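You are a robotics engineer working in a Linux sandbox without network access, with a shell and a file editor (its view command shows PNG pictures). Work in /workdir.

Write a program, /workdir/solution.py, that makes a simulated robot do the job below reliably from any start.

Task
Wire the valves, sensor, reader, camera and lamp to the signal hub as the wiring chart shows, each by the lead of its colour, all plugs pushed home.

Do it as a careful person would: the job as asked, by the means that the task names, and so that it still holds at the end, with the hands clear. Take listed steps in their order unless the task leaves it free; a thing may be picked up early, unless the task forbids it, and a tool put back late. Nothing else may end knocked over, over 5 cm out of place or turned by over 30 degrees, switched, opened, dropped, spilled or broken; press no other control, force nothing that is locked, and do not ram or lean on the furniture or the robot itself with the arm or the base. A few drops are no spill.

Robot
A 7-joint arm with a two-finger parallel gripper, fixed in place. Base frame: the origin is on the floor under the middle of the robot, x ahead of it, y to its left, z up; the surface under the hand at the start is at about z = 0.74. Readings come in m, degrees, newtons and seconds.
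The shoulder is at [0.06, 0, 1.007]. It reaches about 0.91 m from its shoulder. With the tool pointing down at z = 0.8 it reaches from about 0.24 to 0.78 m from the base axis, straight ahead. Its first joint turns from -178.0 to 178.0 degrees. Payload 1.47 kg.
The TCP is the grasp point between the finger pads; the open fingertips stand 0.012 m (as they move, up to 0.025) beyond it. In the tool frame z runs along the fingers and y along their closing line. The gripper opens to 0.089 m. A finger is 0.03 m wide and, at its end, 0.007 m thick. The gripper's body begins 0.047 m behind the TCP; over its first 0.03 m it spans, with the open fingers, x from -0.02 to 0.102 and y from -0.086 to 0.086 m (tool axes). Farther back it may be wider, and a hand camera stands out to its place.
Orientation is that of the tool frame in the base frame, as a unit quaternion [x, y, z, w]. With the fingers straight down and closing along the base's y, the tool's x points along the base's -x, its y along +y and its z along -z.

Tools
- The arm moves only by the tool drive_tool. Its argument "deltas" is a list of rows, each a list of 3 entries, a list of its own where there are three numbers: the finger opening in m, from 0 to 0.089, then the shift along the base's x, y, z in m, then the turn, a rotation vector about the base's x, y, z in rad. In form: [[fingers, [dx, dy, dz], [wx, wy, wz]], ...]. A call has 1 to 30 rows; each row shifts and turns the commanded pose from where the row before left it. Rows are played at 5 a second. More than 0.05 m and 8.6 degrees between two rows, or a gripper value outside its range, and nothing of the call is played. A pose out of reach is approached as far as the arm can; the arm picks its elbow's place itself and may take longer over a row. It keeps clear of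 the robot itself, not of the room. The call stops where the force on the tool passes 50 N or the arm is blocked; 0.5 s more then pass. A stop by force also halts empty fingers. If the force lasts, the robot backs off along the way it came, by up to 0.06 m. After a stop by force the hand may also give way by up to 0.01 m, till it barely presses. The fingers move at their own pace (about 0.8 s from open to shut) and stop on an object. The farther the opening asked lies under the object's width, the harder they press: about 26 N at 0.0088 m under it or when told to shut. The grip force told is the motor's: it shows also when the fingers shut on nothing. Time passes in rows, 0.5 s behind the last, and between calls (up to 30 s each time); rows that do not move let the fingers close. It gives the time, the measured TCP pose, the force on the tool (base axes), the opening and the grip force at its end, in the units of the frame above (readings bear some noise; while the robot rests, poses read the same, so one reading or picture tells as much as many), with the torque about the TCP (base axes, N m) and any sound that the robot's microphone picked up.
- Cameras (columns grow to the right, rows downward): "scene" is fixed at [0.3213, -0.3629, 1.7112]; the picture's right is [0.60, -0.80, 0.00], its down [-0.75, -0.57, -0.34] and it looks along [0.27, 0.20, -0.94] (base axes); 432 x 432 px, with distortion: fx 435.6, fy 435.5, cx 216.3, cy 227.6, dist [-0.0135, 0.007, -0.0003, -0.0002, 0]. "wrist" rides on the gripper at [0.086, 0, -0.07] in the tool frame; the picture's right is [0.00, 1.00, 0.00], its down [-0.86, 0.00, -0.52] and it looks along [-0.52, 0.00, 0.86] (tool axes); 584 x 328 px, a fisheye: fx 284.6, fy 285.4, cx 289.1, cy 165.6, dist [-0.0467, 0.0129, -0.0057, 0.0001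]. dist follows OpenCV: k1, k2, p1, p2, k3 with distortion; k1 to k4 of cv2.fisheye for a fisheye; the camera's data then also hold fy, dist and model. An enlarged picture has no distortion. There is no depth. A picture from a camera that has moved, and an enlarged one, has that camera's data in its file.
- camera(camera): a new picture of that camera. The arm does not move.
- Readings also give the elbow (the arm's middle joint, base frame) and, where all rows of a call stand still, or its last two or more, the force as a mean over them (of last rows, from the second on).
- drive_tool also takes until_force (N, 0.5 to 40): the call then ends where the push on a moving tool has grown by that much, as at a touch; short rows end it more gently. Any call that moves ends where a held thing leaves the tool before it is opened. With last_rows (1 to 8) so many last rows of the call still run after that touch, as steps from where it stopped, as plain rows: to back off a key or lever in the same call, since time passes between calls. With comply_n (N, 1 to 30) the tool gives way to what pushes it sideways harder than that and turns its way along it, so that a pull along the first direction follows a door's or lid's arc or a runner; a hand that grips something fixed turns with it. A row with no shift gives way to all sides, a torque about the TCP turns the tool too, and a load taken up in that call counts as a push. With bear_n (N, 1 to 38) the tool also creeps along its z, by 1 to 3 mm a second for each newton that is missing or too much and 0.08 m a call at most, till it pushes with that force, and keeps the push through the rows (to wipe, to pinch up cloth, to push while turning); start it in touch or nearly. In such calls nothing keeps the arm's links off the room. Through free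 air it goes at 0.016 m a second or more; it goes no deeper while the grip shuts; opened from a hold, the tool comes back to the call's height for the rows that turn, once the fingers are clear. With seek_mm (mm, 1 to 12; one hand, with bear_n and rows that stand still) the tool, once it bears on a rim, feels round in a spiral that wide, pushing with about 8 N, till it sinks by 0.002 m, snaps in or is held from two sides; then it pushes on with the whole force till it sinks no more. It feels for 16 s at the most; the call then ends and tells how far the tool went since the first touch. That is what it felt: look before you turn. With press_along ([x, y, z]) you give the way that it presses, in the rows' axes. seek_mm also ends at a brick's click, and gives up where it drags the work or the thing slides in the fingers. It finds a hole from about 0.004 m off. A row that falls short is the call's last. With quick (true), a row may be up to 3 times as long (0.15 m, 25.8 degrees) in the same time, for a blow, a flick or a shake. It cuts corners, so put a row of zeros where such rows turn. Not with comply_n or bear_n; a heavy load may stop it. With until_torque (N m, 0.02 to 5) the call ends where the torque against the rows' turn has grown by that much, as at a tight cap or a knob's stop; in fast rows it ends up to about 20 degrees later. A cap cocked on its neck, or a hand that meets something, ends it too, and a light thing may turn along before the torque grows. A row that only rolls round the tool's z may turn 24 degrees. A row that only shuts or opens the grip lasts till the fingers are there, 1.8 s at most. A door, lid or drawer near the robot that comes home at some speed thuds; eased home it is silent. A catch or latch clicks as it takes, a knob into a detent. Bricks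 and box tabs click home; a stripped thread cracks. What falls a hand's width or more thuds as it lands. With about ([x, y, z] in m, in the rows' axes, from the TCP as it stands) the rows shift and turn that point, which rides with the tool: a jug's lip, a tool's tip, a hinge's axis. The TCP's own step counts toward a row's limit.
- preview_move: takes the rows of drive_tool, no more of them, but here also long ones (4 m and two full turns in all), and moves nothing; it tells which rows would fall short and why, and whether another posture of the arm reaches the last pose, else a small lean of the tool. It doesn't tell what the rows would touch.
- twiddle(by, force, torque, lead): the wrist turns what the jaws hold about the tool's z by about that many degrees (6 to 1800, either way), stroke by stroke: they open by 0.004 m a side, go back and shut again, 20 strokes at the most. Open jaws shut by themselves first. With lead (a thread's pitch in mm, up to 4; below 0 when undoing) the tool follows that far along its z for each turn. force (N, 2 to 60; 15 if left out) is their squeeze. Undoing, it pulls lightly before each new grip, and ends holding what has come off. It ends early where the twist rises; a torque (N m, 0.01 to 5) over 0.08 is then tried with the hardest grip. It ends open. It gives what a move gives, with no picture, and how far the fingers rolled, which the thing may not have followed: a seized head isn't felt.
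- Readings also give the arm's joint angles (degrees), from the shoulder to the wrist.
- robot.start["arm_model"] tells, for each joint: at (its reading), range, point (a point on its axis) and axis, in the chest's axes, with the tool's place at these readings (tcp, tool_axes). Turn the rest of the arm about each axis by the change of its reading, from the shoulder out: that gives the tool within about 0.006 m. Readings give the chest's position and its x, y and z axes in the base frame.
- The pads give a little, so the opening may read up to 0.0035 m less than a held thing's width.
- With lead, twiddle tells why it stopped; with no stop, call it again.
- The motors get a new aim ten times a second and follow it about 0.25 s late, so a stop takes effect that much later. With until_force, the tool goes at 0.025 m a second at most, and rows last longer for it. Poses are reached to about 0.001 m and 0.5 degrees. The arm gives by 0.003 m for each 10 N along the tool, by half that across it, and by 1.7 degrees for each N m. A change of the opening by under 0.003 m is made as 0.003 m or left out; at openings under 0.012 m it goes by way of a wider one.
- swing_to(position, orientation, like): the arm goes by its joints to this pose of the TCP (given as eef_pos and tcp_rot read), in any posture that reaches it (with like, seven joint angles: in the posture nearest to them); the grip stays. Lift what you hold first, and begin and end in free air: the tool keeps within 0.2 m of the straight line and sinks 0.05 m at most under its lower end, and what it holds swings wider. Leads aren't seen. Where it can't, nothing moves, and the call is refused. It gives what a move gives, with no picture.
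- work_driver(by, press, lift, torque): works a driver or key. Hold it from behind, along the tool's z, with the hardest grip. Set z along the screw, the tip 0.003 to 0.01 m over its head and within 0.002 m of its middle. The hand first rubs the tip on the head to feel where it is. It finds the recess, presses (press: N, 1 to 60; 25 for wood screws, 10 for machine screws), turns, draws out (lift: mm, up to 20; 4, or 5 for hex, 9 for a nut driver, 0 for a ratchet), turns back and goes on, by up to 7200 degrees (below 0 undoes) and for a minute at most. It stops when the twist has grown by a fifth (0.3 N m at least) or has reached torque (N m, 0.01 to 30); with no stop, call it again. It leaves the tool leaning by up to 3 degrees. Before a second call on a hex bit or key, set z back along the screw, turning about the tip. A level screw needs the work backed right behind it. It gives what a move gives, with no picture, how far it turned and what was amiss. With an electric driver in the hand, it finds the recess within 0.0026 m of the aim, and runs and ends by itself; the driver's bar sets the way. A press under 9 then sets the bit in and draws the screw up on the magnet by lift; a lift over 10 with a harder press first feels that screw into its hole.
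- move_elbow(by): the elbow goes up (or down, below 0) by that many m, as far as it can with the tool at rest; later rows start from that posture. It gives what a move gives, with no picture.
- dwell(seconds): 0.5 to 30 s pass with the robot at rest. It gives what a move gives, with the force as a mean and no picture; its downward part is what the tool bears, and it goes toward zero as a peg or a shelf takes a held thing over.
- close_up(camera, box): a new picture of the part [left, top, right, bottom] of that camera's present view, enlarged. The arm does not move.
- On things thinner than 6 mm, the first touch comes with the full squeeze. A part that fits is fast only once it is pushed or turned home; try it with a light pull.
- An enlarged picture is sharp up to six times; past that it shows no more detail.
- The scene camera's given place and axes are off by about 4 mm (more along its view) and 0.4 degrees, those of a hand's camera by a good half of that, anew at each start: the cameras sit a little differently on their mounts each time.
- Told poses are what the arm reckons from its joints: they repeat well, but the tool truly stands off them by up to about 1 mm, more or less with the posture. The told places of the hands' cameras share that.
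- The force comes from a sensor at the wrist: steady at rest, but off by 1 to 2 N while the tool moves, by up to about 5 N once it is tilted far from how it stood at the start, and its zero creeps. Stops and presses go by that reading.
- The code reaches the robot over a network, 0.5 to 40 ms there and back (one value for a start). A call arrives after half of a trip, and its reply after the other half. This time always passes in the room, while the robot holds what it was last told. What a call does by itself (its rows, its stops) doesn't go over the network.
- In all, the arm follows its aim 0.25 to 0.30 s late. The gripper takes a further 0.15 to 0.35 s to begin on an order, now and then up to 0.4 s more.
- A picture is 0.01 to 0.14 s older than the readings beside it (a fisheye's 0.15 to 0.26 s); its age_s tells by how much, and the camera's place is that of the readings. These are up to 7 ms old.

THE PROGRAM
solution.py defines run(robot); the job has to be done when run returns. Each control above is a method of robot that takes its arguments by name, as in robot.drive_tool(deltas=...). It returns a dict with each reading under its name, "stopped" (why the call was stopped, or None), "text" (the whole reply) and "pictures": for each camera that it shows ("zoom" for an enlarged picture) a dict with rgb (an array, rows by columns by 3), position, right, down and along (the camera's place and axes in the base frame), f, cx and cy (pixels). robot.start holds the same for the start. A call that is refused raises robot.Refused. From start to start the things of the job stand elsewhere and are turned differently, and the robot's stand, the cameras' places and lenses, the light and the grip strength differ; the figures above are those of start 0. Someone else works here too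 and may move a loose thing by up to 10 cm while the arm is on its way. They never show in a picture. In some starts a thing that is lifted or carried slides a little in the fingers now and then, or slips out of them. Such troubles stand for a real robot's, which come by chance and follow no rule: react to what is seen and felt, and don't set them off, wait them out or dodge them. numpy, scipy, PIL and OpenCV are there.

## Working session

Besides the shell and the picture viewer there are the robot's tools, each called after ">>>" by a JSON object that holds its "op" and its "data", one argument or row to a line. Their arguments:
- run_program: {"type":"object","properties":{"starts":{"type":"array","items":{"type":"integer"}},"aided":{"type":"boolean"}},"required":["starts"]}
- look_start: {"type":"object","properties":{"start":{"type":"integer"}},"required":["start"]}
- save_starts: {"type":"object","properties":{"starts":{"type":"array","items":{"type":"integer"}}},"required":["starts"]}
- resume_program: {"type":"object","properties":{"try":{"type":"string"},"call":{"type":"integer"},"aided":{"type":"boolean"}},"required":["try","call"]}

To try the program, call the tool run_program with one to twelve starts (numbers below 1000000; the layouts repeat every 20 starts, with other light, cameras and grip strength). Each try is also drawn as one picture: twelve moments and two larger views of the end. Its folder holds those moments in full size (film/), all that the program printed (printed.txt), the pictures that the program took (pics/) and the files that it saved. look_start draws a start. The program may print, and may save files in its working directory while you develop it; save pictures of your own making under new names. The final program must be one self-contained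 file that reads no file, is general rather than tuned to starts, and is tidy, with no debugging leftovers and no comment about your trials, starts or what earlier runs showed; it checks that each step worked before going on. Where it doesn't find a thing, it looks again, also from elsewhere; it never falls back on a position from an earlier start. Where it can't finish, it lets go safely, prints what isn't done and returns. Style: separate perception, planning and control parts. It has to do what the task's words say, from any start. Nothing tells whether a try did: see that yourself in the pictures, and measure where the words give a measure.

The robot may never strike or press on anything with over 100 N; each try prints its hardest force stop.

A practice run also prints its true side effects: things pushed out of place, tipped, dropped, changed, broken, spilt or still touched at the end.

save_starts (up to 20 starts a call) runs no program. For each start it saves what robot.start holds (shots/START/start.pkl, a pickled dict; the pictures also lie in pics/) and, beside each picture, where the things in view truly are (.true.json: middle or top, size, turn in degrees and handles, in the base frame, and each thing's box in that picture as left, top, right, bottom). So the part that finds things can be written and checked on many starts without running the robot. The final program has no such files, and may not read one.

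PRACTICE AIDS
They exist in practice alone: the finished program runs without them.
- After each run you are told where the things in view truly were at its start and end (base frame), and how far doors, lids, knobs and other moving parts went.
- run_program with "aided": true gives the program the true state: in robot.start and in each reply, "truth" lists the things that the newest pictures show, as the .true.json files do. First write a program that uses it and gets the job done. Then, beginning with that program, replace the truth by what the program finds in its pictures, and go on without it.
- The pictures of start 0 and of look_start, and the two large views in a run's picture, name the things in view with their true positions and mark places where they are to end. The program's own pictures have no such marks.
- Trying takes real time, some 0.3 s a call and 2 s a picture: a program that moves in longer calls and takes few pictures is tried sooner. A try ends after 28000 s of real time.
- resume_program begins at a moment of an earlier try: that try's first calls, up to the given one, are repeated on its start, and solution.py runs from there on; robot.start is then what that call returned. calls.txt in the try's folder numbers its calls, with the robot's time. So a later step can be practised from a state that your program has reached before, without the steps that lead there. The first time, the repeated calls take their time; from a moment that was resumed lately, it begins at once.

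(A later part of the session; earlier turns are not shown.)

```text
truly, at the end (base frame, m): red lead middle [0.614, 0.064, 0.764]; red plug middle [0.693, 0.202, 0.78], turned -89.0 degrees; red plug middle [0.693, -0.035, 0.78], turned -90.0 degrees; blue lead middle [0.598, 0.08, 0.767]; blue plug middle [0.693, 0.158, 0.78], turned -90.0 degrees; blue plug middle [0.693, 0.005, 0.78], turned -91.0 degrees; yellow lead middle [0.585, 0.005, 0.758]; yellow plug middle [0.695, 0.083, 0.78], turned -90.0 degrees; yellow plug middle [0.695, -0.075, 0.78], turned -90.0 degrees; black lead middle [0.583, -0.192, 0.761]; black plug middle [0.693, -0.115, 0.78], turned -89.0 degrees; black plug middle [0.693, -0.265, 0.78], turned -91.0 degrees; green lead middle [0.598, -0.272, 0.765]; green plug middle [0.693, -0.155, 0.78], turned -90.0 degrees; green plug middle [0.693, -0.4, 0.78], turned -91.0 degrees; purple lead middle [0.584, -0.274, 0.762]
  98  37  73 -44] 
    #503 drive_tool 24 {} 3.3s t=971.1 (610.4,-0.3,940.7 y0.2 p0.1 r-0.6) F[0.1 0.3 0.9] o22.7 j[ -18   18   21  100   -8   64 -175] 
    #504 move_elbow 0 {'by': -0.1609999999999998} 1.1s t=973.2 (609.9,-1.2,940.0 y-0.2 p-0.1 r-0.3) F[ 0.3 -0.2  0.4] o22.7 j[ -59   70  100   95  -69   97 -140] 
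    #505 drive_tool 8 {} 1.3s t=975.4 (705.1,203.9,921.5 y0.5 p-1.9 r0.2) F[1.07 0.28 0.56] o22.7 j[ -15   72   87   57  -74   96 -138] 
    #506 close_up 0 {'box': [240, 47, 340, 147]} 1.5s TRUE (693,202,780 y1 t90) (693,-35,780 y0 t90)
  fit_seated_plug[pic506, (709.1,201.2,783.7 y0.1 p0.0 r0.0), red] = [(709.4,200.1,783.5 y1.5 p0.6 r0.2), 0.8889] cpu0.2
  plug_at = (709.4,200.1,779.9 y1.5 p0.6 r0.2) cpu0.4
  examine = (709.4,200.1,779.9 y1.5 p0.6 r0.2) cpu0.4
  check = True cpu0.4
  audit = True cpu4.4
All plugs are home.
    #507 drive_tool 11 {} 1.7s t=978.5 (438.9,1.1,1031.0 y0.4 p-20.1 r-0.1) F[1.2 0.4 1.3] o22.7 j[ -92   80  132  138  -67   96 -128] 
                                                                                                                                                                                                                                                                                                                                                                                                                                                                                                                                                                                                                                                                                                                                                                                                                                                                                                                                                                                                                                                                                                                                                                                                                                                                                                                                                                                                                                                                                                                                                            
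END 1794 s real

start 150: the program ran to its end; ended at 969 s after 510 calls; force stops 0; side effects: none; picture: runs/025_start150/film.png
truly, at the start (base frame, m): red lead middle [0.52, 0.08, 0.743]; red plug middle [0.637, 0.095, 0.747], turned -95.0 degrees; red plug middle [0.632, 0.043, 0.747], turned -95.0 degrees; blue lead middle [0.497, 0.239, 0.743]; blue plug middle [0.614, 0.217, 0.747], turned -114.0 degrees; blue plug middle [0.593, 0.169, 0.747], turned -114.0 degrees; yellow lead middle [0.513, -0.027, 0.743]; yellow plug middle [0.631, 0.0, 0.747], turned -89.0 degrees; yellow plug middle [0.631, -0.052, 0.747], turned -89.0 degrees; black lead middle [0.485, -0.11, 0.743]; black plug middle [0.603, -0.104, 0.747], turned -100.0 degrees; black plug middle [0.595, -0.155, 0.747], turned -100.0 degrees; green lead middle [0.494, -0.347, 0.743]; green plug middle [0.612, -0.35, 0.747], turned -104.0 degrees; green plug middle [0.6, -0.4, 0.747], turned -104.0 degrees; purple lead middle [0.537, -0.212, 0.743]
truly, at the end (base frame, m): red lead middle [0.596, 0.083, 0.763]; red plug middle [0.693, 0.202, 0.78], turned -90.0 degrees; red plug middle [0.693, -0.035, 0.78], turned -90.0 degrees; blue lead middle [0.584, 0.081, 0.762]; blue plug middle [0.693, 0.158, 0.78], turned -90.0 degrees; blue plug middle [0.693, 0.005, 0.781], turned -90.0 degrees; yellow lead middle [0.585, 0.005, 0.76]; yellow plug middle [0.695, 0.083, 0.78], turned -90.0 degrees; yellow plug middle [0.695, -0.075, 0.78], turned -90.0 degrees; black lead middle [0.583, -0.19, 0.761]; black plug middle [0.693, -0.115, 0.78], turned -90.0 degrees; black plug middle [0.693, -0.265, 0.78], turned -91.0 degrees; green lead middle [0.597, -0.276, 0.767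]; green plug middle [0.693, -0.155, 0.78], turned -90.0 degrees; green plug middle [0.693, -0.401, 0.781], turned -90.0 degrees; purple lead middle [0.583, -0.262, 0.76]
-48] 
    #506 drive_tool 24 {} 2.9s t=961.9 (609.9,-1.4,941.9 y-0.2 p-0.0 r-0.7) F[-0.6 -0.6 -0.4] o22.8 j[ -17   17   20  100   -7   64 -175] 
    #507 move_elbow 0 {'by': -0.16189999999999993} 1.6s t=964.0 (609.8,-2.6,941.5 y-0.1 p-0.0 r-0.2) F[-0.5 -0.6  0. ] o22.8 j[ -58   72  101   95  -71   99 -140] 
    #508 drive_tool 8 {} 1.2s t=966.1 (706.2,204.3,918.1 y0.2 p-1.8 r-0.2) F[ 0.08 -0.46 -0.25] o22.8 j[ -14   73   88   56  -76   97 -138] 
    #509 close_up 0 {'box': [238, 44, 338, 144]} 1.5s TRUE (693,202,780 y0 t89) (693,-35,780 y0 t89)
  fit_seated_plug[pic509, (708.9,202.1,783.8 y0.1 p0.0 r0.0), red] = [(709.5,200.7,783.5 y0.3 p0.1 r0.4), 0.9481] cpu0.2
  plug_at = (709.5,200.7,778.8 y0.3 p0.1 r0.4) cpu0.3
  examine = (709.5,200.7,778.8 y0.3 p0.1 r0.4) cpu0.3
  check = True cpu0.3
  audit = True cpu3.6
All plugs are home.
    #510 drive_tool 11 {} 2.1s t=969.1 (438.7,0.2,1028.0 y0.0 p-20.1 r-0.2) F[-0.6 -1.2 -0.4] o22.8 j[ -91   82  132  138  -68   98 -127] 
                                                                                                                                                                                                                                                                                                                                                                                                                                                                                                                                                                                                                                                                                                                                                                                                                                                                                                                                                                                                                                                                                                                                                                                                                                                                                              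                                                                                                                                                                                                                                                              
END 1713 s real

start 153: the program ran to its end; ended at 1383 s after 733 calls; force stops 0; side effects: none; picture: runs/025_start153/film.png
truly, at the start (base frame, m): red lead middle [0.456, 0.155, 0.743]; red plug middle [0.571, 0.184, 0.748], turned -90.0 degrees; red plug middle [0.572, 0.131, 0.747], turned -90.0 degrees; blue lead middle [0.549, 0.168, 0.744]; blue plug middle [0.635, 0.25, 0.747], turned -58.0 degrees; blue plug middle [0.661, 0.205, 0.747], turned -58.0 degrees; yellow lead middle [0.531, 0.084, 0.743]; yellow plug middle [0.654, 0.097, 0.747], turned -105.0 degrees; yellow plug middle [0.64, 0.046, 0.747], turned -105.0 degrees; black lead middle [0.487, -0.007, 0.743]; black plug middle [0.606, -0.01, 0.747], turned -104.0 degrees; black plug middle [0.593, -0.06, 0.747], turned -104.0 degrees; green lead middle [0.504, -0.26, 0.743]; green plug middle [0.622, -0.263, 0.747], turned -104.0 degrees; green plug middle [0.61, -0.313, 0.747], turned -104.0 degrees; purple lead middle [0.487, -0.149, 0.743]
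truly, at the end (base frame, m): red lead middle [0.596, 0.187, 0.764]; red plug middle [0.693, 0.302, 0.78], turned -90.0 degrees; red plug middle [0.693, 0.066, 0.78], turned -92.0 degrees; blue lead middle [0.604, 0.199, 0.754]; blue plug middle [0.688, 0.348, 0.749], turned -42.0 degrees; blue plug middle [0.693, 0.105, 0.78], turned -90.0 degrees; yellow lead middle [0.586, 0.096, 0.759]; yellow plug middle [0.695, 0.183, 0.78], turned -90.0 degrees; yellow plug middle [0.695, 0.025, 0.78], turned -90.0 degrees; black lead middle [0.583, -0.093, 0.762]; black plug middle [0.693, -0.015, 0.78], turned -89.0 degrees; black plug middle [0.693, -0.165, 0.78], turned -90.0 degrees; green lead middle [0.598, -0.172, 0.764]; green plug middle [0.693, -0.055, 0.78], turned -90.0 degrees; green plug middle [0.693, -0.3, 0.78], turned -91.0 degrees; purple lead middle [0.584, -0.174, 0.762]
 = True cpu0.4
  audit = False cpu4.9
> work_round [9] [2340s]
Traceback (most recent call last):
  File "solution.py", line 2190, in run
    try: _run(_Robot(robot))
         ~~~~^^^^^^^^^^^^^^^
  File "solution.py", line 2088, in run
    Wiring(hand, rail, leads).run()
    ~~~~~~~~~~~~~~~~~~~~~~~~~~~~~^^
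  File "solution.py", line 2150, in g
    try: r = f(*a, **k)
             ~^^^^^^^^^
  File "solution.py", line 2076, in run
    self.work_round(number * SETBACKS_PER_ROUND)
    ~~~~~~~~~~~~~~~^^^^^^^^^^^^^^^^^^^^^^^^^^^^^
  File "solution.py", line 2150, in g
    try: r = f(*a, **k)
             ~^^^^^^^^^
  File "solution.py", line 2072, in work_round
    attempt(self.advance, patience)
    ~~~~~~~^^^^^^^^^^^^^^^^^^^^^^^^
  File "solution.py", line 187, in attempt
    return step(*arguments)
  File "solution.py", line 2170, in _adv
    if _N[0] > _LIMIT: raise SystemError('time limit')
                       ^^^^^^^^^^^^^^^^^^^^^^^^^^^^^^^
SystemError: time limit
                                                                                                                                                                                                                                                                                                                                                                                                                                                                                                                                                                                                                                                                                                                                                                                                                                                                                                                                                                                                                                                                                                                                                                                                                                                                                                                                                                                                                                                                                                                                                            
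END 2340 s real

start 155: the program ran to its end; ended at 870 s after 479 calls; force stops 0; side effects: none; picture: runs/025_start155/film.png
truly, at the start (base frame, m): red lead middle [0.549, -0.045, 0.744]; red plug middle [0.636, 0.038, 0.747], turned -61.0 degrees; red plug middle [0.66, -0.009, 0.747], turned -57.0 degrees; blue lead middle [0.484, 0.141, 0.743]; blue plug middle [0.598, 0.174, 0.747], turned -87.0 degrees; blue plug middle [0.601, 0.122, 0.747], turned -87.0 degrees; yellow lead middle [0.529, -0.072, 0.745]; yellow plug middle [0.653, -0.057, 0.748], turned -93.0 degrees; yellow plug middle [0.639, -0.113, 0.747], turned -93.0 degrees; black lead middle [0.502, -0.142, 0.743]; black plug middle [0.619, -0.156, 0.747], turned -110.0 degrees; black plug middle [0.602, -0.205, 0.747], turned -110.0 degrees; green lead middle [0.48, -0.387, 0.743]; green plug middle [0.598, -0.384, 0.747], turned -101.0 degrees; green plug middle [0.588, -0.435, 0.747], turned -101.0 degrees; purple lead middle [0.477, -0.303, 0.743]
truly, at the end (base frame, m): red lead middle [0.598, 0.028, 0.762]; red plug middle [0.693, 0.152, 0.78], turned -89.0 degrees; red plug middle [0.693, -0.085, 0.78], turned -91.0 degrees; blue lead middle [0.584, 0.029, 0.762]; blue plug middle [0.693, 0.108, 0.78], turned -90.0 degrees; blue plug middle [0.693, -0.045, 0.78], turned -90.0 degrees; yellow lead middle [0.603, -0.052, 0.76]; yellow plug middle [0.695, 0.033, 0.78], turned -90.0 degrees; yellow plug middle [0.695, -0.125, 0.78], turned -90.0 degrees; black lead middle [0.584, -0.24, 0.761]; black plug middle [0.693, -0.165, 0.78], turned -90.0 degrees; black plug middle [0.693, -0.315, 0.78], turned -90.0 degrees; green lead middle [0.597, -0.326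, 0.766]; green plug middle [0.693, -0.205, 0.78], turned -90.0 degrees; green plug middle [0.693, -0.451, 0.78], turned -90.0 degrees; purple lead middle [0.583, -0.313, 0.76]
ug[pic476, (709.8,109.1,781.1 y0.0 p0.0 r0.0), blue] = [(710.0,108.6,781.1 y0.0 p0.8 r0.3), 0.9892] cpu0.3
  plug_at = (710.0,108.6,780.6 y0.0 p0.8 r0.3) cpu0.3
  examine = (710.0,108.6,780.6 y0.0 p0.8 r0.3) cpu0.3
  check = True cpu0.3
> check [red, D] [1738s]
> examine [red, D] [1738s]
> plug_at [red, D] [1738s]
    #477 drive_tool 4 {} 1.6s t=866.6 (705.6,152.4,920.2 y0.3 p-2.2 r0.2) F[-0.21  0.    0.21] o22.8 j[ 50  67 -82  64  67  91 167] 
    #478 close_up 0 {'box': [241, 42, 341, 142]} 1.5s TRUE (693,152,780 y1 t90) (693,-85,780 y-1 t89)
  fit_seated_plug[pic478, (709.8,153.1,781.7 y0.0 p0.0 r0.0), red] = [(710.0,152.3,781.6 y0.6 p0.4 r0.1), 0.9108] cpu0.2
  plug_at = (710.0,152.3,780.4 y0.6 p0.4 r0.1) cpu0.3
  examine = (710.0,152.3,780.4 y0.6 p0.4 r0.1) cpu0.3
  check = True cpu0.3
  audit = True cpu3.7
All plugs are home.
    #479 drive_tool 10 {} 1.7s t=869.5 (439.6,0.5,1028.8 y0.1 p-20.0 r-0.1) F[-0.5  0.  -0.2] o22.8 j[ 104   68 -131  139   59   82  133] 
                                                                                                                                                                                                                                                                                                                                                                                                                                                                                                                                                                                                                                                                                                                                                                                                                                                                                                                                                                                                                                                                                                                                                                                                                                                                                        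                                                                                                                                                                                                                                                                    
END 1743 s real

start 156: the program ran to its end; ended at 875 s after 470 calls; force stops 0; side effects: none; picture: runs/025_start156/film.png
truly, at the start (base frame, m): red lead middle [0.518, 0.048, 0.743]; red plug middle [0.637, 0.031, 0.747], turned -115.0 degrees; red plug middle [0.615, -0.016, 0.747], turned -115.0 degrees; blue lead middle [0.436, 0.141, 0.743]; blue plug middle [0.553, 0.126, 0.747], turned -110.0 degrees; blue plug middle [0.536, 0.077, 0.747], turned -110.0 degrees; yellow lead middle [0.544, -0.096, 0.743]; yellow plug middle [0.662, -0.072, 0.747], turned -91.0 degrees; yellow plug middle [0.662, -0.124, 0.747], turned -91.0 degrees; black lead middle [0.525, -0.222, 0.743]; black plug middle [0.63, -0.168, 0.747], turned -74.0 degrees; black plug middle [0.644, -0.218, 0.747], turned -74.0 degrees; green lead middle [0.459, -0.476, 0.743]; green plug middle [0.539, -0.389, 0.747], turned -55.0 degrees; green plug middle [0.569, -0.431, 0.747], turned -55.0 degrees; purple lead middle [0.476, -0.302, 0.743]
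truly, at the end (base frame, m): red lead middle [0.597, 0.031, 0.763]; red plug middle [0.693, 0.152, 0.78], turned -90.0 degrees; red plug middle [0.693, -0.085, 0.78], turned -90.0 degrees; blue lead middle [0.584, 0.03, 0.762]; blue plug middle [0.693, 0.108, 0.78], turned -90.0 degrees; blue plug middle [0.693, -0.045, 0.78], turned -90.0 degrees; yellow lead middle [0.585, -0.045, 0.76]; yellow plug middle [0.695, 0.033, 0.78], turned -90.0 degrees; yellow plug middle [0.695, -0.125, 0.78], turned -90.0 degrees; black lead middle [0.584, -0.24, 0.761]; black plug middle [0.693, -0.165, 0.78], turned -90.0 degrees; black plug middle [0.693, -0.315, 0.78], turned -91.0 degrees; green lead middle [0.597, -0.326, 0.765]; green plug middle [0.693, -0.205, 0.78], turned -90.0 degrees; green plug middle [0.693, -0.45, 0.78], turned -91.0 degrees; purple lead middle [0.586, -0.312, 0.756]
[pic467, (709.6,108.7,779.4 y0.0 p0.0 r0.0), blue] = [(709.7,108.3,779.6 y0.3 p0.8 r-0.0), 0.9865] cpu0.3
  plug_at = (709.7,108.3,779.0 y0.3 p0.8 r-0.0) cpu0.4
  examine = (709.7,108.3,779.0 y0.3 p0.8 r-0.0) cpu0.4
  check = True cpu0.4
> check [red, D] [1701s]
> examine [red, D] [1701s]
> plug_at [red, D] [1701s]
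    #468 drive_tool 4 {} 1.0s t=872.3 (705.1,153.0,919.7 y0.1 p-2.1 r0.5) F[-0.41 -0.26 -0.1 ] o22.8 j[ 51  71 -89  64  74  95 166] 
    #469 close_up 0 {'box': [239, 45, 341, 147]} 1.8s TRUE (693,152,780 y0 t89) (693,-85,780 y0 t89)
  fit_seated_plug[pic469, (709.6,152.8,780.3 y0.0 p0.0 r0.0), red] = [(709.7,152.0,780.3 y0.2 p1.0 r0.2), 0.8718] cpu0.3
  plug_at = (709.7,152.0,778.9 y0.2 p1.0 r0.2) cpu0.4
  examine = (709.7,152.0,778.9 y0.2 p1.0 r0.2) cpu0.4
  check = True cpu0.4
  audit = True cpu3.9
All plugs are home.
    #470 drive_tool 10 {} 1.6s t=875.3 (439.8,0.8,1029.5 y0.2 p-20.3 r-0.0) F[-0.1 -0.6 -0.3] o22.8 j[  98   74 -131  139   64   89  130] 
                                                                                                                                                                                                                                                                                                                                                                                                                                                                                                                                                                                                                                                                                                                                                                                                                                                                                                                                                                                                                                                                                                                                                                                                                                                                                                                                                                                                                                                                                                                                                            
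END 1705 s real

start 157: the program ran to its end; ended at 898 s after 464 calls; force stops 0; side effects: none; picture: runs/025_start157/film.png
truly, at the start (base frame, m): red lead middle [0.519, 0.089, 0.743]; red plug middle [0.635, 0.113, 0.747], turned -91.0 degrees; red plug middle [0.634, 0.061, 0.747], turned -91.0 degrees; blue lead middle [0.535, 0.18, 0.743]; blue plug middle [0.639, 0.235, 0.747], turned -75.0 degrees; blue plug middle [0.653, 0.185, 0.747], turned -75.0 degrees; yellow lead middle [0.507, 0.002, 0.743]; yellow plug middle [0.627, 0.012, 0.747], turned -98.0 degrees; yellow plug middle [0.62, -0.04, 0.747], turned -98.0 degrees; black lead middle [0.513, -0.11, 0.743]; black plug middle [0.632, -0.103, 0.747], turned -100.0 degrees; black plug middle [0.623, -0.154, 0.747], turned -100.0 degrees; green lead middle [0.536, -0.379, 0.743]; green plug middle [0.653, -0.357, 0.747], turned -92.0 degrees; green plug middle [0.651, -0.409, 0.747], turned -92.0 degrees; purple lead middle [0.527, -0.201, 0.743]
truly, at the end (base frame, m): red lead middle [0.596, 0.083, 0.763]; red plug middle [0.693, 0.202, 0.78], turned -90.0 degrees; red plug middle [0.693, -0.035, 0.78], turned -90.0 degrees; blue lead middle [0.584, 0.081, 0.762]; blue plug middle [0.693, 0.158, 0.78], turned -90.0 degrees; blue plug middle [0.693, 0.005, 0.78], turned -90.0 degrees; yellow lead middle [0.585, 0.005, 0.759]; yellow plug middle [0.695, 0.083, 0.78], turned -90.0 degrees; yellow plug middle [0.696, -0.075, 0.78], turned -90.0 degrees; black lead middle [0.584, -0.189, 0.761]; black plug middle [0.693, -0.115, 0.78], turned -90.0 degrees; black plug middle [0.693, -0.265, 0.78], turned -91.0 degrees; green lead middle [0.597, -0.277, 0.766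]; green plug middle [0.693, -0.155, 0.781], turned -90.0 degrees; green plug middle [0.693, -0.401, 0.78], turned -90.0 degrees; purple lead middle [0.587, -0.262, 0.756]
 -48] 
    #460 drive_tool 24 {} 3.7s t=890.7 (609.9,0.2,940.1 y0.0 p-0.1 r-0.5) F[ 0.1 -0.6  0.3] o22.9 j[ -17   17   19  100   -7   63 -175] 
    #461 move_elbow 0 {'by': -0.16199999999999992} 1.4s t=892.8 (610.7,-0.7,939.4 y-0.3 p-0.2 r-0.1) F[ 0.2 -0.6  0. ] o22.9 j[ -58   72  101   95  -71   99 -140] 
    #462 drive_tool 8 {} 2.1s t=894.9 (705.1,203.9,920.0 y0.2 p-1.6 r-0.2) F[ 0.67 -0.06 -0.07] o22.9 j[ -14   72   88   56  -75   97 -138] 
    #463 close_up 0 {'box': [235, 45, 335, 145]} 1.8s TRUE (693,202,780 y0 t89) (693,-35,780 y0 t89)
  fit_seated_plug[pic463, (709.3,203.4,784.4 y0.1 p0.0 r0.0), red] = [(710.1,202.8,784.3 y0.6 p0.7 r0.3), 0.8308] cpu0.3
  plug_at = (710.1,202.8,779.7 y0.6 p0.7 r0.3) cpu0.4
  examine = (710.1,202.8,779.7 y0.6 p0.7 r0.3) cpu0.4
  check = True cpu0.4
  audit = True cpu4.1
All plugs are home.
    #464 drive_tool 11 {} 2.2s t=898.2 (439.3,-0.1,1028.3 y0.0 p-20.3 r-0.1) F[ 0.2 -0.3  0.1] o22.9 j[ -91   81  132  138  -68   98 -127] 
                                                                                                                                                                                                                                                                                                                                                                                                                                                                                                                                                                                                                                                                                                                                                                                                                                                                                                                                                                                                                                                                                                                                                                                                                                                                                             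                                                                                                                                                                                                                                                               
END 1685 s real

start 158: the program ran to its end; ended at 906 s after 487 calls; force stops 0; side effects: none; picture: runs/025_start158/film.png
truly, at the start (base frame, m): red lead middle [0.495, 0.013, 0.743]; red plug middle [0.608, 0.048, 0.747], turned -86.0 degrees; red plug middle [0.612, -0.004, 0.747], turned -86.0 degrees; blue lead middle [0.533, 0.122, 0.743]; blue plug middle [0.649, 0.143, 0.747], turned -92.0 degrees; blue plug middle [0.647, 0.091, 0.747], turned -92.0 degrees; yellow lead middle [0.512, -0.06, 0.743]; yellow plug middle [0.631, -0.041, 0.747], turned -93.0 degrees; yellow plug middle [0.628, -0.092, 0.747], turned -93.0 degrees; black lead middle [0.497, -0.166, 0.743]; black plug middle [0.615, -0.165, 0.747], turned -102.0 degrees; black plug middle [0.604, -0.215, 0.747], turned -102.0 degrees; green lead middle [0.493, -0.458, 0.743]; green plug middle [0.588, -0.387, 0.747], turned -66.0 degrees; green plug middle [0.609, -0.435, 0.747], turned -66.0 degrees; purple lead middle [0.514, -0.311, 0.743]
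truly, at the end (base frame, m): red lead middle [0.596, 0.033, 0.762]; red plug middle [0.693, 0.152, 0.78], turned -90.0 degrees; red plug middle [0.693, -0.085, 0.78], turned -90.0 degrees; blue lead middle [0.584, 0.031, 0.762]; blue plug middle [0.693, 0.108, 0.78], turned -90.0 degrees; blue plug middle [0.693, -0.045, 0.78], turned -90.0 degrees; yellow lead middle [0.585, -0.045, 0.76]; yellow plug middle [0.695, 0.033, 0.78], turned -90.0 degrees; yellow plug middle [0.695, -0.125, 0.78], turned -90.0 degrees; black lead middle [0.584, -0.24, 0.761]; black plug middle [0.693, -0.165, 0.78], turned -90.0 degrees; black plug middle [0.693, -0.315, 0.78], turned -91.0 degrees; green lead middle [0.597, -0.326, 0.766]; green plug middle [0.693, -0.205, 0.78], turned -90.0 degrees; green plug middle [0.693, -0.451, 0.78], turned -90.0 degrees; purple lead middle [0.583, -0.312, 0.76]
(710.0,108.1,782.8 y-0.0 p0.0 r0.0), blue] = [(710.6,107.7,782.7 y-0.2 p-0.1 r-0.0), 0.9280] cpu0.3
  plug_at = (710.6,107.7,780.8 y-0.2 p-0.1 r-0.0) cpu0.4
  examine = (710.6,107.7,780.8 y-0.2 p-0.1 r-0.0) cpu0.4
  check = True cpu0.4
> check [red, D] [1765s]
> examine [red, D] [1765s]
> plug_at [red, D] [1765s]
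    #485 drive_tool 4 {} 1.0s t=902.6 (706.1,152.0,921.6 y0.1 p-2.1 r-0.0) F[-0.47  0.29  0.6 ] o22.8 j[ 50  67 -82  64  67  91 167] 
    #486 close_up 0 {'box': [240, 43, 342, 145]} 1.6s TRUE (693,152,780 y0 t90) (693,-85,780 y0 t90)
  fit_seated_plug[pic486, (710.0,152.0,782.9 y-0.0 p0.0 r0.0), red] = [(710.3,151.8,782.7 y0.3 p0.1 r0.1), 0.9295] cpu0.3
  plug_at = (710.3,151.8,780.6 y0.3 p0.1 r0.1) cpu0.4
  examine = (710.3,151.8,780.6 y0.3 p0.1 r0.1) cpu0.4
  check = True cpu0.4
  audit = True cpu4.1
All plugs are home.
    #487 drive_tool 10 {} 1.6s t=905.7 (440.0,1.1,1029.0 y-0.0 p-20.1 r0.2) F[-0.6 -0.1  0.5] o22.8 j[ 104   68 -131  139   59   82  134] 
                                                                                                                                                                                                                                                                                                                                                                                                                                                                                                                                                                                                                                                                                                                                                                                                                                                                                                                                                                                                                                                                                                                                                                                                                                                                                                                                                                                                                                                                                                                                                            
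END 1770 s real
```

```bash
cd /workdir/dev; python over.py 025 | grep -E "=====|!|seek|touch|STOP|UNPLUG|RESEAT|hang|back|g-" | cut -c1-260 | head -80
```

```text
===== 025_start140
#60 290s redD* [611,41 y-16] t0.25 TOW(649,160 y-0) back
===== 025_start141
===== 025_start143
#132 643s purH6 [682,-165 y-10] hang-black0.3 g0.18 t0.10 IN <snap> 0.0/10
#159 740s blaD [613,-70 y78] hang-black0.2 g- t0.38 TOW(650,-60 y74) back
===== 025_start144
#348 1275s redH2 [673,107 y37] hang-black0.2 g0.23 t0.16 IN <snap> -0.1/9
===== 025_start146
===== 025_start149
===== 025_start150
===== 025_start153
#164 675s bluD [695,274 y10] hang-black0.2 g0.34 t0.10 IN <snap> -0.1/9
#217 852s redD [594,345 y66] g- t0.10 TOW(650,230 y44)
#237 934s redD [677,246 y23] hang-blue1.0 g0.40 t0.16 IN STOP[the force on the t] !a finger came down on something beside red plug.
#254 980s redD [691,252 y24] hang-blue1.0 hang-black1.0 g0.90 t0.42 IN STOP[the force on the t] STOP[the force on the t] !a finger came down on something beside red plug.
#267 1011s redD [693,253 y24] hang-blue1.0 hang-purple0.3 hang-black1.0 g1.73 t0.53 UNPLUG:bluD(649,280 y42) <pop>
#300 1145s redD [701,253 y24] hang-black0.6 g0.70 t0.47 IN <snap> -0.3/9
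#495 1768s bluD [702,359 y48] hang-red1.0 hang-black0.5 g- t- UNPLUG:redD(665,249 y37) <pop>
#533 1862s redD [701,264 y24] hang-black1.0 g0.86 t0.49 IN <snap> -0.1/9
#559 1933s bluD [705,357 y47] hang-red1.0 hang-black0.3 g- t- UNPLUG:redD(665,249 y37) <pop>
#576 1978s bluD* [676,290 y29] t0.49 TOW(664,353 y47) back
#593 2035s redD [701,267 y25] hang-black0.5 g1.19 t0.71 IN <snap> 0.0/9
#619 2105s bluD [700,362 y49] hang-red0.8 g- t- !blue plug cannot be taken as it lies.
#627 2121s bluD [699,362 y49] hang-red1.0 hang-blue0.2 g- t- !blue plug cannot be taken as it lies.
#635 2137s bluD [699,362 y49] hang-red0.9 hang-black0.8 g- t- !blue plug cannot be taken as it lies. AUDIT -0.6/9 0.3/10 -0.3/9 0.3/10 -0.1/8 -0.8/9 0.4/9 0.1/8 0.3/9 0.2/9 1.4/0 0.1/0 -0.2/8
#677 2221s bluD [698,361,748 y48] hang-red0.6 hang-black0.2 g- t- !blue plug cannot be taken as it lies.
#685 2239s bluD [699,361 y48] hang-red0.7 hang-black0.2 g- t- !blue plug cannot be taken as it lies.
#693 2257s bluD [698,361,748 y48] hang-red0.7 g- t- !blue plug cannot be taken as it lies. AUDIT -0.6/9 0.3/10 -0.1/9 0.2/10 0.0/8 -0.3/9 0.6/9 0.2/8 0.4/8 0.2/9 1.4/0 0.0/0 -0.2/9
Traceback (most recent call last):
===== 025_start155
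===== 025_start156
===== 025_start157
===== 025_start158
#432 1615s bluD [621,189,749 y55] g0.13 t0.10 IN seek <snap> -0.2/10 AUDIT -0.5/10 0.2/10 -0.2/10 0.2/10 -0.3/9 -0.4/10 0.1/9 -0.7/9 0.0/9 -0.2/9 -0.6/9 -0.3/9
```

```bash
cd /workdir/dev && cat over.py | head -60; grep -nE "PLAN|Setback|STATE|^> (tow|plug_in|unplug|reseat)|plan_spot|plan_grip|plan_tow" ../runs/025_start153/printed.txt | cut -c1-330 | tail -70
```

```text
import sys,re,glob,os
for d in [os.path.basename(x) for a in sys.argv[1:] for x in sorted(glob.glob(f'/workdir/runs/{a}*' if '_' not in a else f'/workdir/runs/{a}'))]:
    print('=====',d); out=''; n=0
    for l in open(f'/workdir/runs/{d}/printed.txt'):
        l=l.rstrip()
        m=re.match(r'    #(\d+)',l)
        if m:
            n=int(m[1])
            if 'heard:' in l: out+=' <'+l.split('heard: ')[1].split('|')[0].split('STOPPED')[0].strip()+'>'
            if 'swing_to' in l: out+=' ~'
            if 'seek_mm' in l: out+=' seek'
            elif 'STOPPED' in l and "until_force': 3" not in l: out+=' STOP['+l.split('STOPPED ')[1].split(': ',1)[-1][:18]+']'
            continue
        if l.startswith(('> serve','> make_way')):
            m=re.search(r'\[(\w+)@\((\d+)\.\d,(-?\d+)\.\d,(\d+)\.\d y(-?\d+).*?->(\w+)',l)
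            print(out); out=f"#{n} {l.split('[')[-1][:-1]} {m[1][:3]}{m[6]}{'*' if 'make_way' in l else ''}"
        elif l.startswith('  inspect ='):
            m=re.search(r'@\((\d+)\.\d,(-?\d+)\.\d,(\d+)\.\d y(-?\d+).*?\)(.*) cpu',l); out+=f' [{m[1]},{m[2]}{"" if m[3]=="747" else ","+m[3]} y{m[4]}]{m[5]}'
        elif l.startswith('  plan_grip') or l.startswith('  plan_tow'):
            c=re.search(r't([\d.]+) c([\d.]+)\)',l); out+=(' g' if 'plan_grip' in l else ' t')+(c[2] if c else '-')
        elif l.startswith('> tow'): out+=' TOW'
        elif l.startswith('  plan_spot'):
            m=re.search(r'= \((\d+)\.\d,(-?\d+)\.\d,(\d+)\.\d y(-?\d+)',l); out+=f'({m[1]},{m[2]} y{m[4]})'
        elif l.startswith('> draw_back'): out+=' back'
        elif l.startswith('> plug_in'): out+=' IN'
        elif l.startswith(('> unplug','> reseat')): out+=' '+l[2:8].upper()+':'+''.join(re.search(r'\[(\w\w\w)\w*, (\w+)',l).groups())
        elif l.startswith('> scan_table'): out+=' SCAN'
        elif l.startswith('> audit'): out+=' AUDIT'
        elif l.startswith('> touch_housing'): out+=' touch'
        elif l.startswith('  fit_seated_plug'):
            m=re.search(r'pic\d+, \(([\d.]+),.*= \[\(([\d.]+),.*, ([\d.]+)\]',l); out+=f' {float(m[1])-float(m[2]):.1f}/{float(m[3])*10:.0f}'
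        elif l.startswith('Setback'): out+=' !'+l[9:70].replace('the ','')
        elif l.startswith(('Not done','All plugs','END','Traceback')) or 'Error' in l: print(out); out=l
    print(out)
1080:  plan_tow[blue@(702.4,359.5,747.0 y48.5 p0.0 r0.0) hang-red1.0 hang-black0.5] = None cpu1.0
1081:> unplug [red, D, TableMap] [1779s]
1082:  plan_spot[red@(709.9,304.2,779.5 y0.0 p0.0 r0.0)->D, [blue@(702.4,359.5,747.0 y48.5 p0.0 r0.0)->D], Grip((681.8,304.2,801.7 y0.0 p-17.0 r-0.0) o23.0 t15.0 c0.00), [[<(38, 3)>, <(3 = (665.0,249.2,747.0 y37.6 p0.0 r0.0) cpu2.4
1100:  STATE 514 [('red', '02'), ('blue', '02'), ('yellow', '22'), ('black', '22'), ('green', '22'), ('purple', '22')]
1102:  PLAN red blu  | redD(666,250,37)@233+0 bluD(702,360,49)@341+0 c1.03  cpu0.0
1108:  PLAN red blu  | redD(675,252,24)@239+0 bluD(674,287,30)@273+59 c2.30 TOW blue@(673.8,287.3,747.0 y30.0 p0.0 r0.0)->D cpu0.0
1120:  plan_tow[blue@(673.4,287.5,747.0 y29.1 p0.0 r0.0)] = Grip((649.7,276.7,771.7 y29.1 p-14.0 r0.0) o22.8 t15.0 c0.37) cpu0.9
1121:> tow [blue@(673.4,287.5,747.0 y29.1 p0.0 r0.0), Grip((649.7,276.7,771.7 y29.1 p-14.0 r0.0) o22.8 t15.0 c0.37), TableMap] [1833s]
1122:  plan_spot[blue@(673.4,287.5,747.0 y29.1 p0.0 r0.0)->D, [red@(674.6,251.1,747.0 y24.0 p0.0 r0.0)->D], Grip((649.7,276.7,771.7 y29.1 p-14.0 r0.0) o22.8 t15.0 c0.37), [[<(38, 3)>, <( = (664.9,353.7,747.0 y47.8 p0.0 r0.0) cpu2.0
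1138:  STATE 531 [('red', '02'), ('blue', '02'), ('yellow', '22'), ('black', '22'), ('green', '22'), ('purple', '22')]
1140:  PLAN red blu  | redD(675,251,24)@238+0 bluD(665,353,48)@334+0 c1.03  cpu0.0
1146:  PLAN red blu  | redD(701,263,24)@250+0 bluD(663,348,48)@329+3 c1.03  cpu0.0
1159:  plan_grip[red@(701.0,264.6,747.0 y24.2 p0.0 r0.0) hang-black1.0] = Grip((667.9,249.7,768.9 y24.2 p-15.0 r-0.0) o27.0 t15.0 c0.86) cpu0.7
1160:  plan_tow[red@(701.0,264.6,747.0 y24.2 p0.0 r0.0) hang-black1.0] = Grip((664.0,249.4,767.5 y24.2 p-7.0 r0.0) o24.5 t15.0 c0.49) cpu1.1
1161:> plug_in [red@(701.0,264.6,747.0 y24.2 p0.0 r0.0) hang-black1.0, Grip((667.9,249.7,768.9 y24.2 p-15.0 r-0.0) o27.0 t15.0 c0.86)] [1873s]
1197:  STATE 557 [('red', '22'), ('blue', '02'), ('yellow', '22'), ('black', '22'), ('green', '22'), ('purple', '22')]
1199:  PLAN blu  | bluD(663,348,48)@329+0 c1.01  cpu0.0
1204:  PLAN blu  | bluD(704,355,48)@337+0 c1.00  cpu0.0
1217:  plan_grip[blue@(705.2,357.6,747.0 y47.3 p0.0 r0.0) hang-red1.0 hang-black0.3] = None cpu0.8
1218:  plan_tow[blue@(705.2,357.6,747.0 y47.3 p0.0 r0.0) hang-red1.0 hang-black0.3] = None cpu1.0
1219:> unplug [red, D, TableMap] [1944s]
1220:  plan_spot[red@(709.9,304.2,779.5 y0.0 p0.0 r0.0)->D, [blue@(705.2,357.6,747.0 y47.3 p0.0 r0.0)->D], Grip((681.8,304.2,801.7 y0.0 p-17.0 r-0.0) o23.0 t15.0 c0.00), [[<(38, 3)>, <(3 = (665.0,249.2,747.0 y37.6 p0.0 r0.0) cpu2.5
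1234:  STATE 574 [('red', '02'), ('blue', '02'), ('yellow', '22'), ('black', '22'), ('green', '22'), ('purple', '22')]
1236:  PLAN red blu  | redD(665,250,38)@234+0 bluD(705,358,47)@339+0 c2.52  cpu0.0
1242:  PLAN red blu  | redD(678,254,24)@240+0 bluD(678,290,30)@275+57 c3.79 TOW blue@(677.8,290.1,747.0 y30.0 p0.0 r0.0)->D cpu0.0
1254:  plan_tow[blue@(676.8,290.7,747.0 y29.4 p0.0 r0.0)] = Grip((628.3,264.8,765.8 y29.4 p0.0 r0.0) o16.2 t6.7 c0.49) cpu1.2
1255:> tow [blue@(676.8,290.7,747.0 y29.4 p0.0 r0.0), Grip((628.3,264.8,765.8 y29.4 p0.0 r0.0) o16.2 t6.7 c0.49), TableMap] [1989s]
1256:  plan_spot[blue@(676.8,290.7,747.0 y29.4 p0.0 r0.0)->D, [red@(676.6,254.2,747.0 y24.0 p0.0 r0.0)->D], Grip((628.3,264.8,765.8 y29.4 p0.0 r0.0) o16.2 t6.7 c0.49), [[<(38, 3)>, <(38, = (664.9,353.7,747.0 y47.8 p0.0 r0.0) cpu3.1
1272:  STATE 591 [('red', '02'), ('blue', '02'), ('yellow', '22'), ('black', '22'), ('green', '22'), ('purple', '22')]
1274:  PLAN red blu  | redD(677,254,24)@241+0 bluD(665,353,48)@335+0 c2.53  cpu0.0
1280:  PLAN red blu  | redD(701,265,24)@252+0 bluD(666,349,42)@331+1 c2.52  cpu0.0
1293:  plan_grip[red@(701.1,267.4,747.0 y25.7 p0.0 r0.0) hang-black0.5] = Grip((667.8,252.8,768.9 y25.7 p-15.0 r0.0) o24.5 t15.0 c1.19) cpu0.6
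1294:  plan_tow[red@(701.1,267.4,747.0 y25.7 p0.0 r0.0) hang-black0.5] = Grip((648.8,242.3,767.5 y25.7 p-7.0 r-0.0) o18.7 t6.7 c0.71) cpu0.8
1295:> plug_in [red@(701.1,267.4,747.0 y25.7 p0.0 r0.0) hang-black0.5, Grip((667.8,252.8,768.9 y25.7 p-15.0 r0.0) o24.5 t15.0 c1.19)] [2047s]
1331:  STATE 617 [('red', '22'), ('blue', '02'), ('yellow', '22'), ('black', '22'), ('green', '22'), ('purple', '22')]
1333:  PLAN blu  | bluD(666,349,42)@331+0 c1.01  cpu0.0
1338:  PLAN blu  | bluD(700,360,48)@342+0 c1.00  cpu0.0
1351:  plan_grip[blue@(700.1,362.8,747.0 y49.5 p0.0 r0.0) hang-red0.8] = None cpu0.6
1352:  plan_tow[blue@(700.1,362.8,747.0 y49.5 p0.0 r0.0) hang-red0.8] = None cpu1.0
1353:Setback: the blue plug cannot be taken as it lies.
1354:  STATE 625 [('red', '22'), ('blue', '02'), ('yellow', '22'), ('black', '22'), ('green', '22'), ('purple', '22')]
1356:  PLAN blu  | bluD(700,363,50)@344+0 c1.00  cpu0.0
1362:  PLAN blu  | bluD(701,360,48)@341+0 c1.00  cpu0.0
1375:  plan_grip[blue@(699.7,362.4,747.0 y49.5 p0.0 r0.0) hang-red1.0 hang-blue0.2] = None cpu0.6
1376:  plan_tow[blue@(699.7,362.4,747.0 y49.5 p0.0 r0.0) hang-red1.0 hang-blue0.2] = None cpu0.9
1377:Setback: the blue plug cannot be taken as it lies.
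1378:  STATE 633 [('red', '22'), ('blue', '02'), ('yellow', '22'), ('black', '22'), ('green', '22'), ('purple', '22')]
1380:  PLAN blu  | bluD(700,362,50)@343+0 c1.00  cpu0.0
1386:  PLAN blu  | bluD(700,359,48)@341+0 c1.00  cpu0.0
1399:  plan_grip[blue@(699.7,362.7,747.0 y49.5 p0.0 r0.0) hang-red0.9 hang-black0.8] = None cpu0.7
1400:  plan_tow[blue@(699.7,362.7,747.0 y49.5 p0.0 r0.0) hang-red0.9 hang-black0.8] = None cpu0.9
1401:Setback: the blue plug cannot be taken as it lies.
1522:  STATE 675 [('red', '22'), ('blue', '02'), ('yellow', '22'), ('black', '22'), ('green', '22'), ('purple', '22')]
1524:  PLAN blu  | bluD(700,363,50)@344+0 c1.01  cpu0.0
1529:  PLAN blu  | bluD(700,361,48)@342+0 c1.00  cpu0.0
1542:  plan_grip[blue@(698.4,361.6,748.3 y48.2 p5.9 r0.7) hang-red0.6 hang-black0.2] = None cpu0.9
1543:  plan_tow[blue@(698.4,361.6,748.3 y48.2 p5.9 r0.7) hang-red0.6 hang-black0.2] = None cpu0.9
1544:Setback: the blue plug cannot be taken as it lies.
1545:  STATE 683 [('red', '22'), ('blue', '02'), ('yellow', '22'), ('black', '22'), ('green', '22'), ('purple', '22')]
1547:  PLAN blu  | bluD(698,362,48)@343+0 c1.00  cpu0.0
1553:  PLAN blu  | bluD(700,359,48)@341+0 c1.00  cpu0.0
1566:  plan_grip[blue@(699.3,361.1,747.6 y48.4 p5.3 r-0.1) hang-red0.7 hang-black0.2] = None cpu0.8
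1567:  plan_tow[blue@(699.3,361.1,747.6 y48.4 p5.3 r-0.1) hang-red0.7 hang-black0.2] = None cpu1.0
1568:Setback: the blue plug cannot be taken as it lies.
1569:  STATE 691 [('red', '22'), ('blue', '02'), ('yellow', '22'), ('black', '22'), ('green', '22'), ('purple', '22')]
1571:  PLAN blu  | bluD(699,361,48)@343+0 c1.00  cpu0.0
1577:  PLAN blu  | bluD(700,359,48)@341+0 c1.00  cpu0.0
1590:  plan_grip[blue@(698.5,361.8,748.0 y48.4 p5.3 r2.0) hang-red0.7] = None cpu0.8
1591:  plan_tow[blue@(698.5,361.8,748.0 y48.4 p5.3 r2.0) hang-red0.7] = None cpu0.8
1592:Setback: the blue plug cannot be taken as it lies.
```

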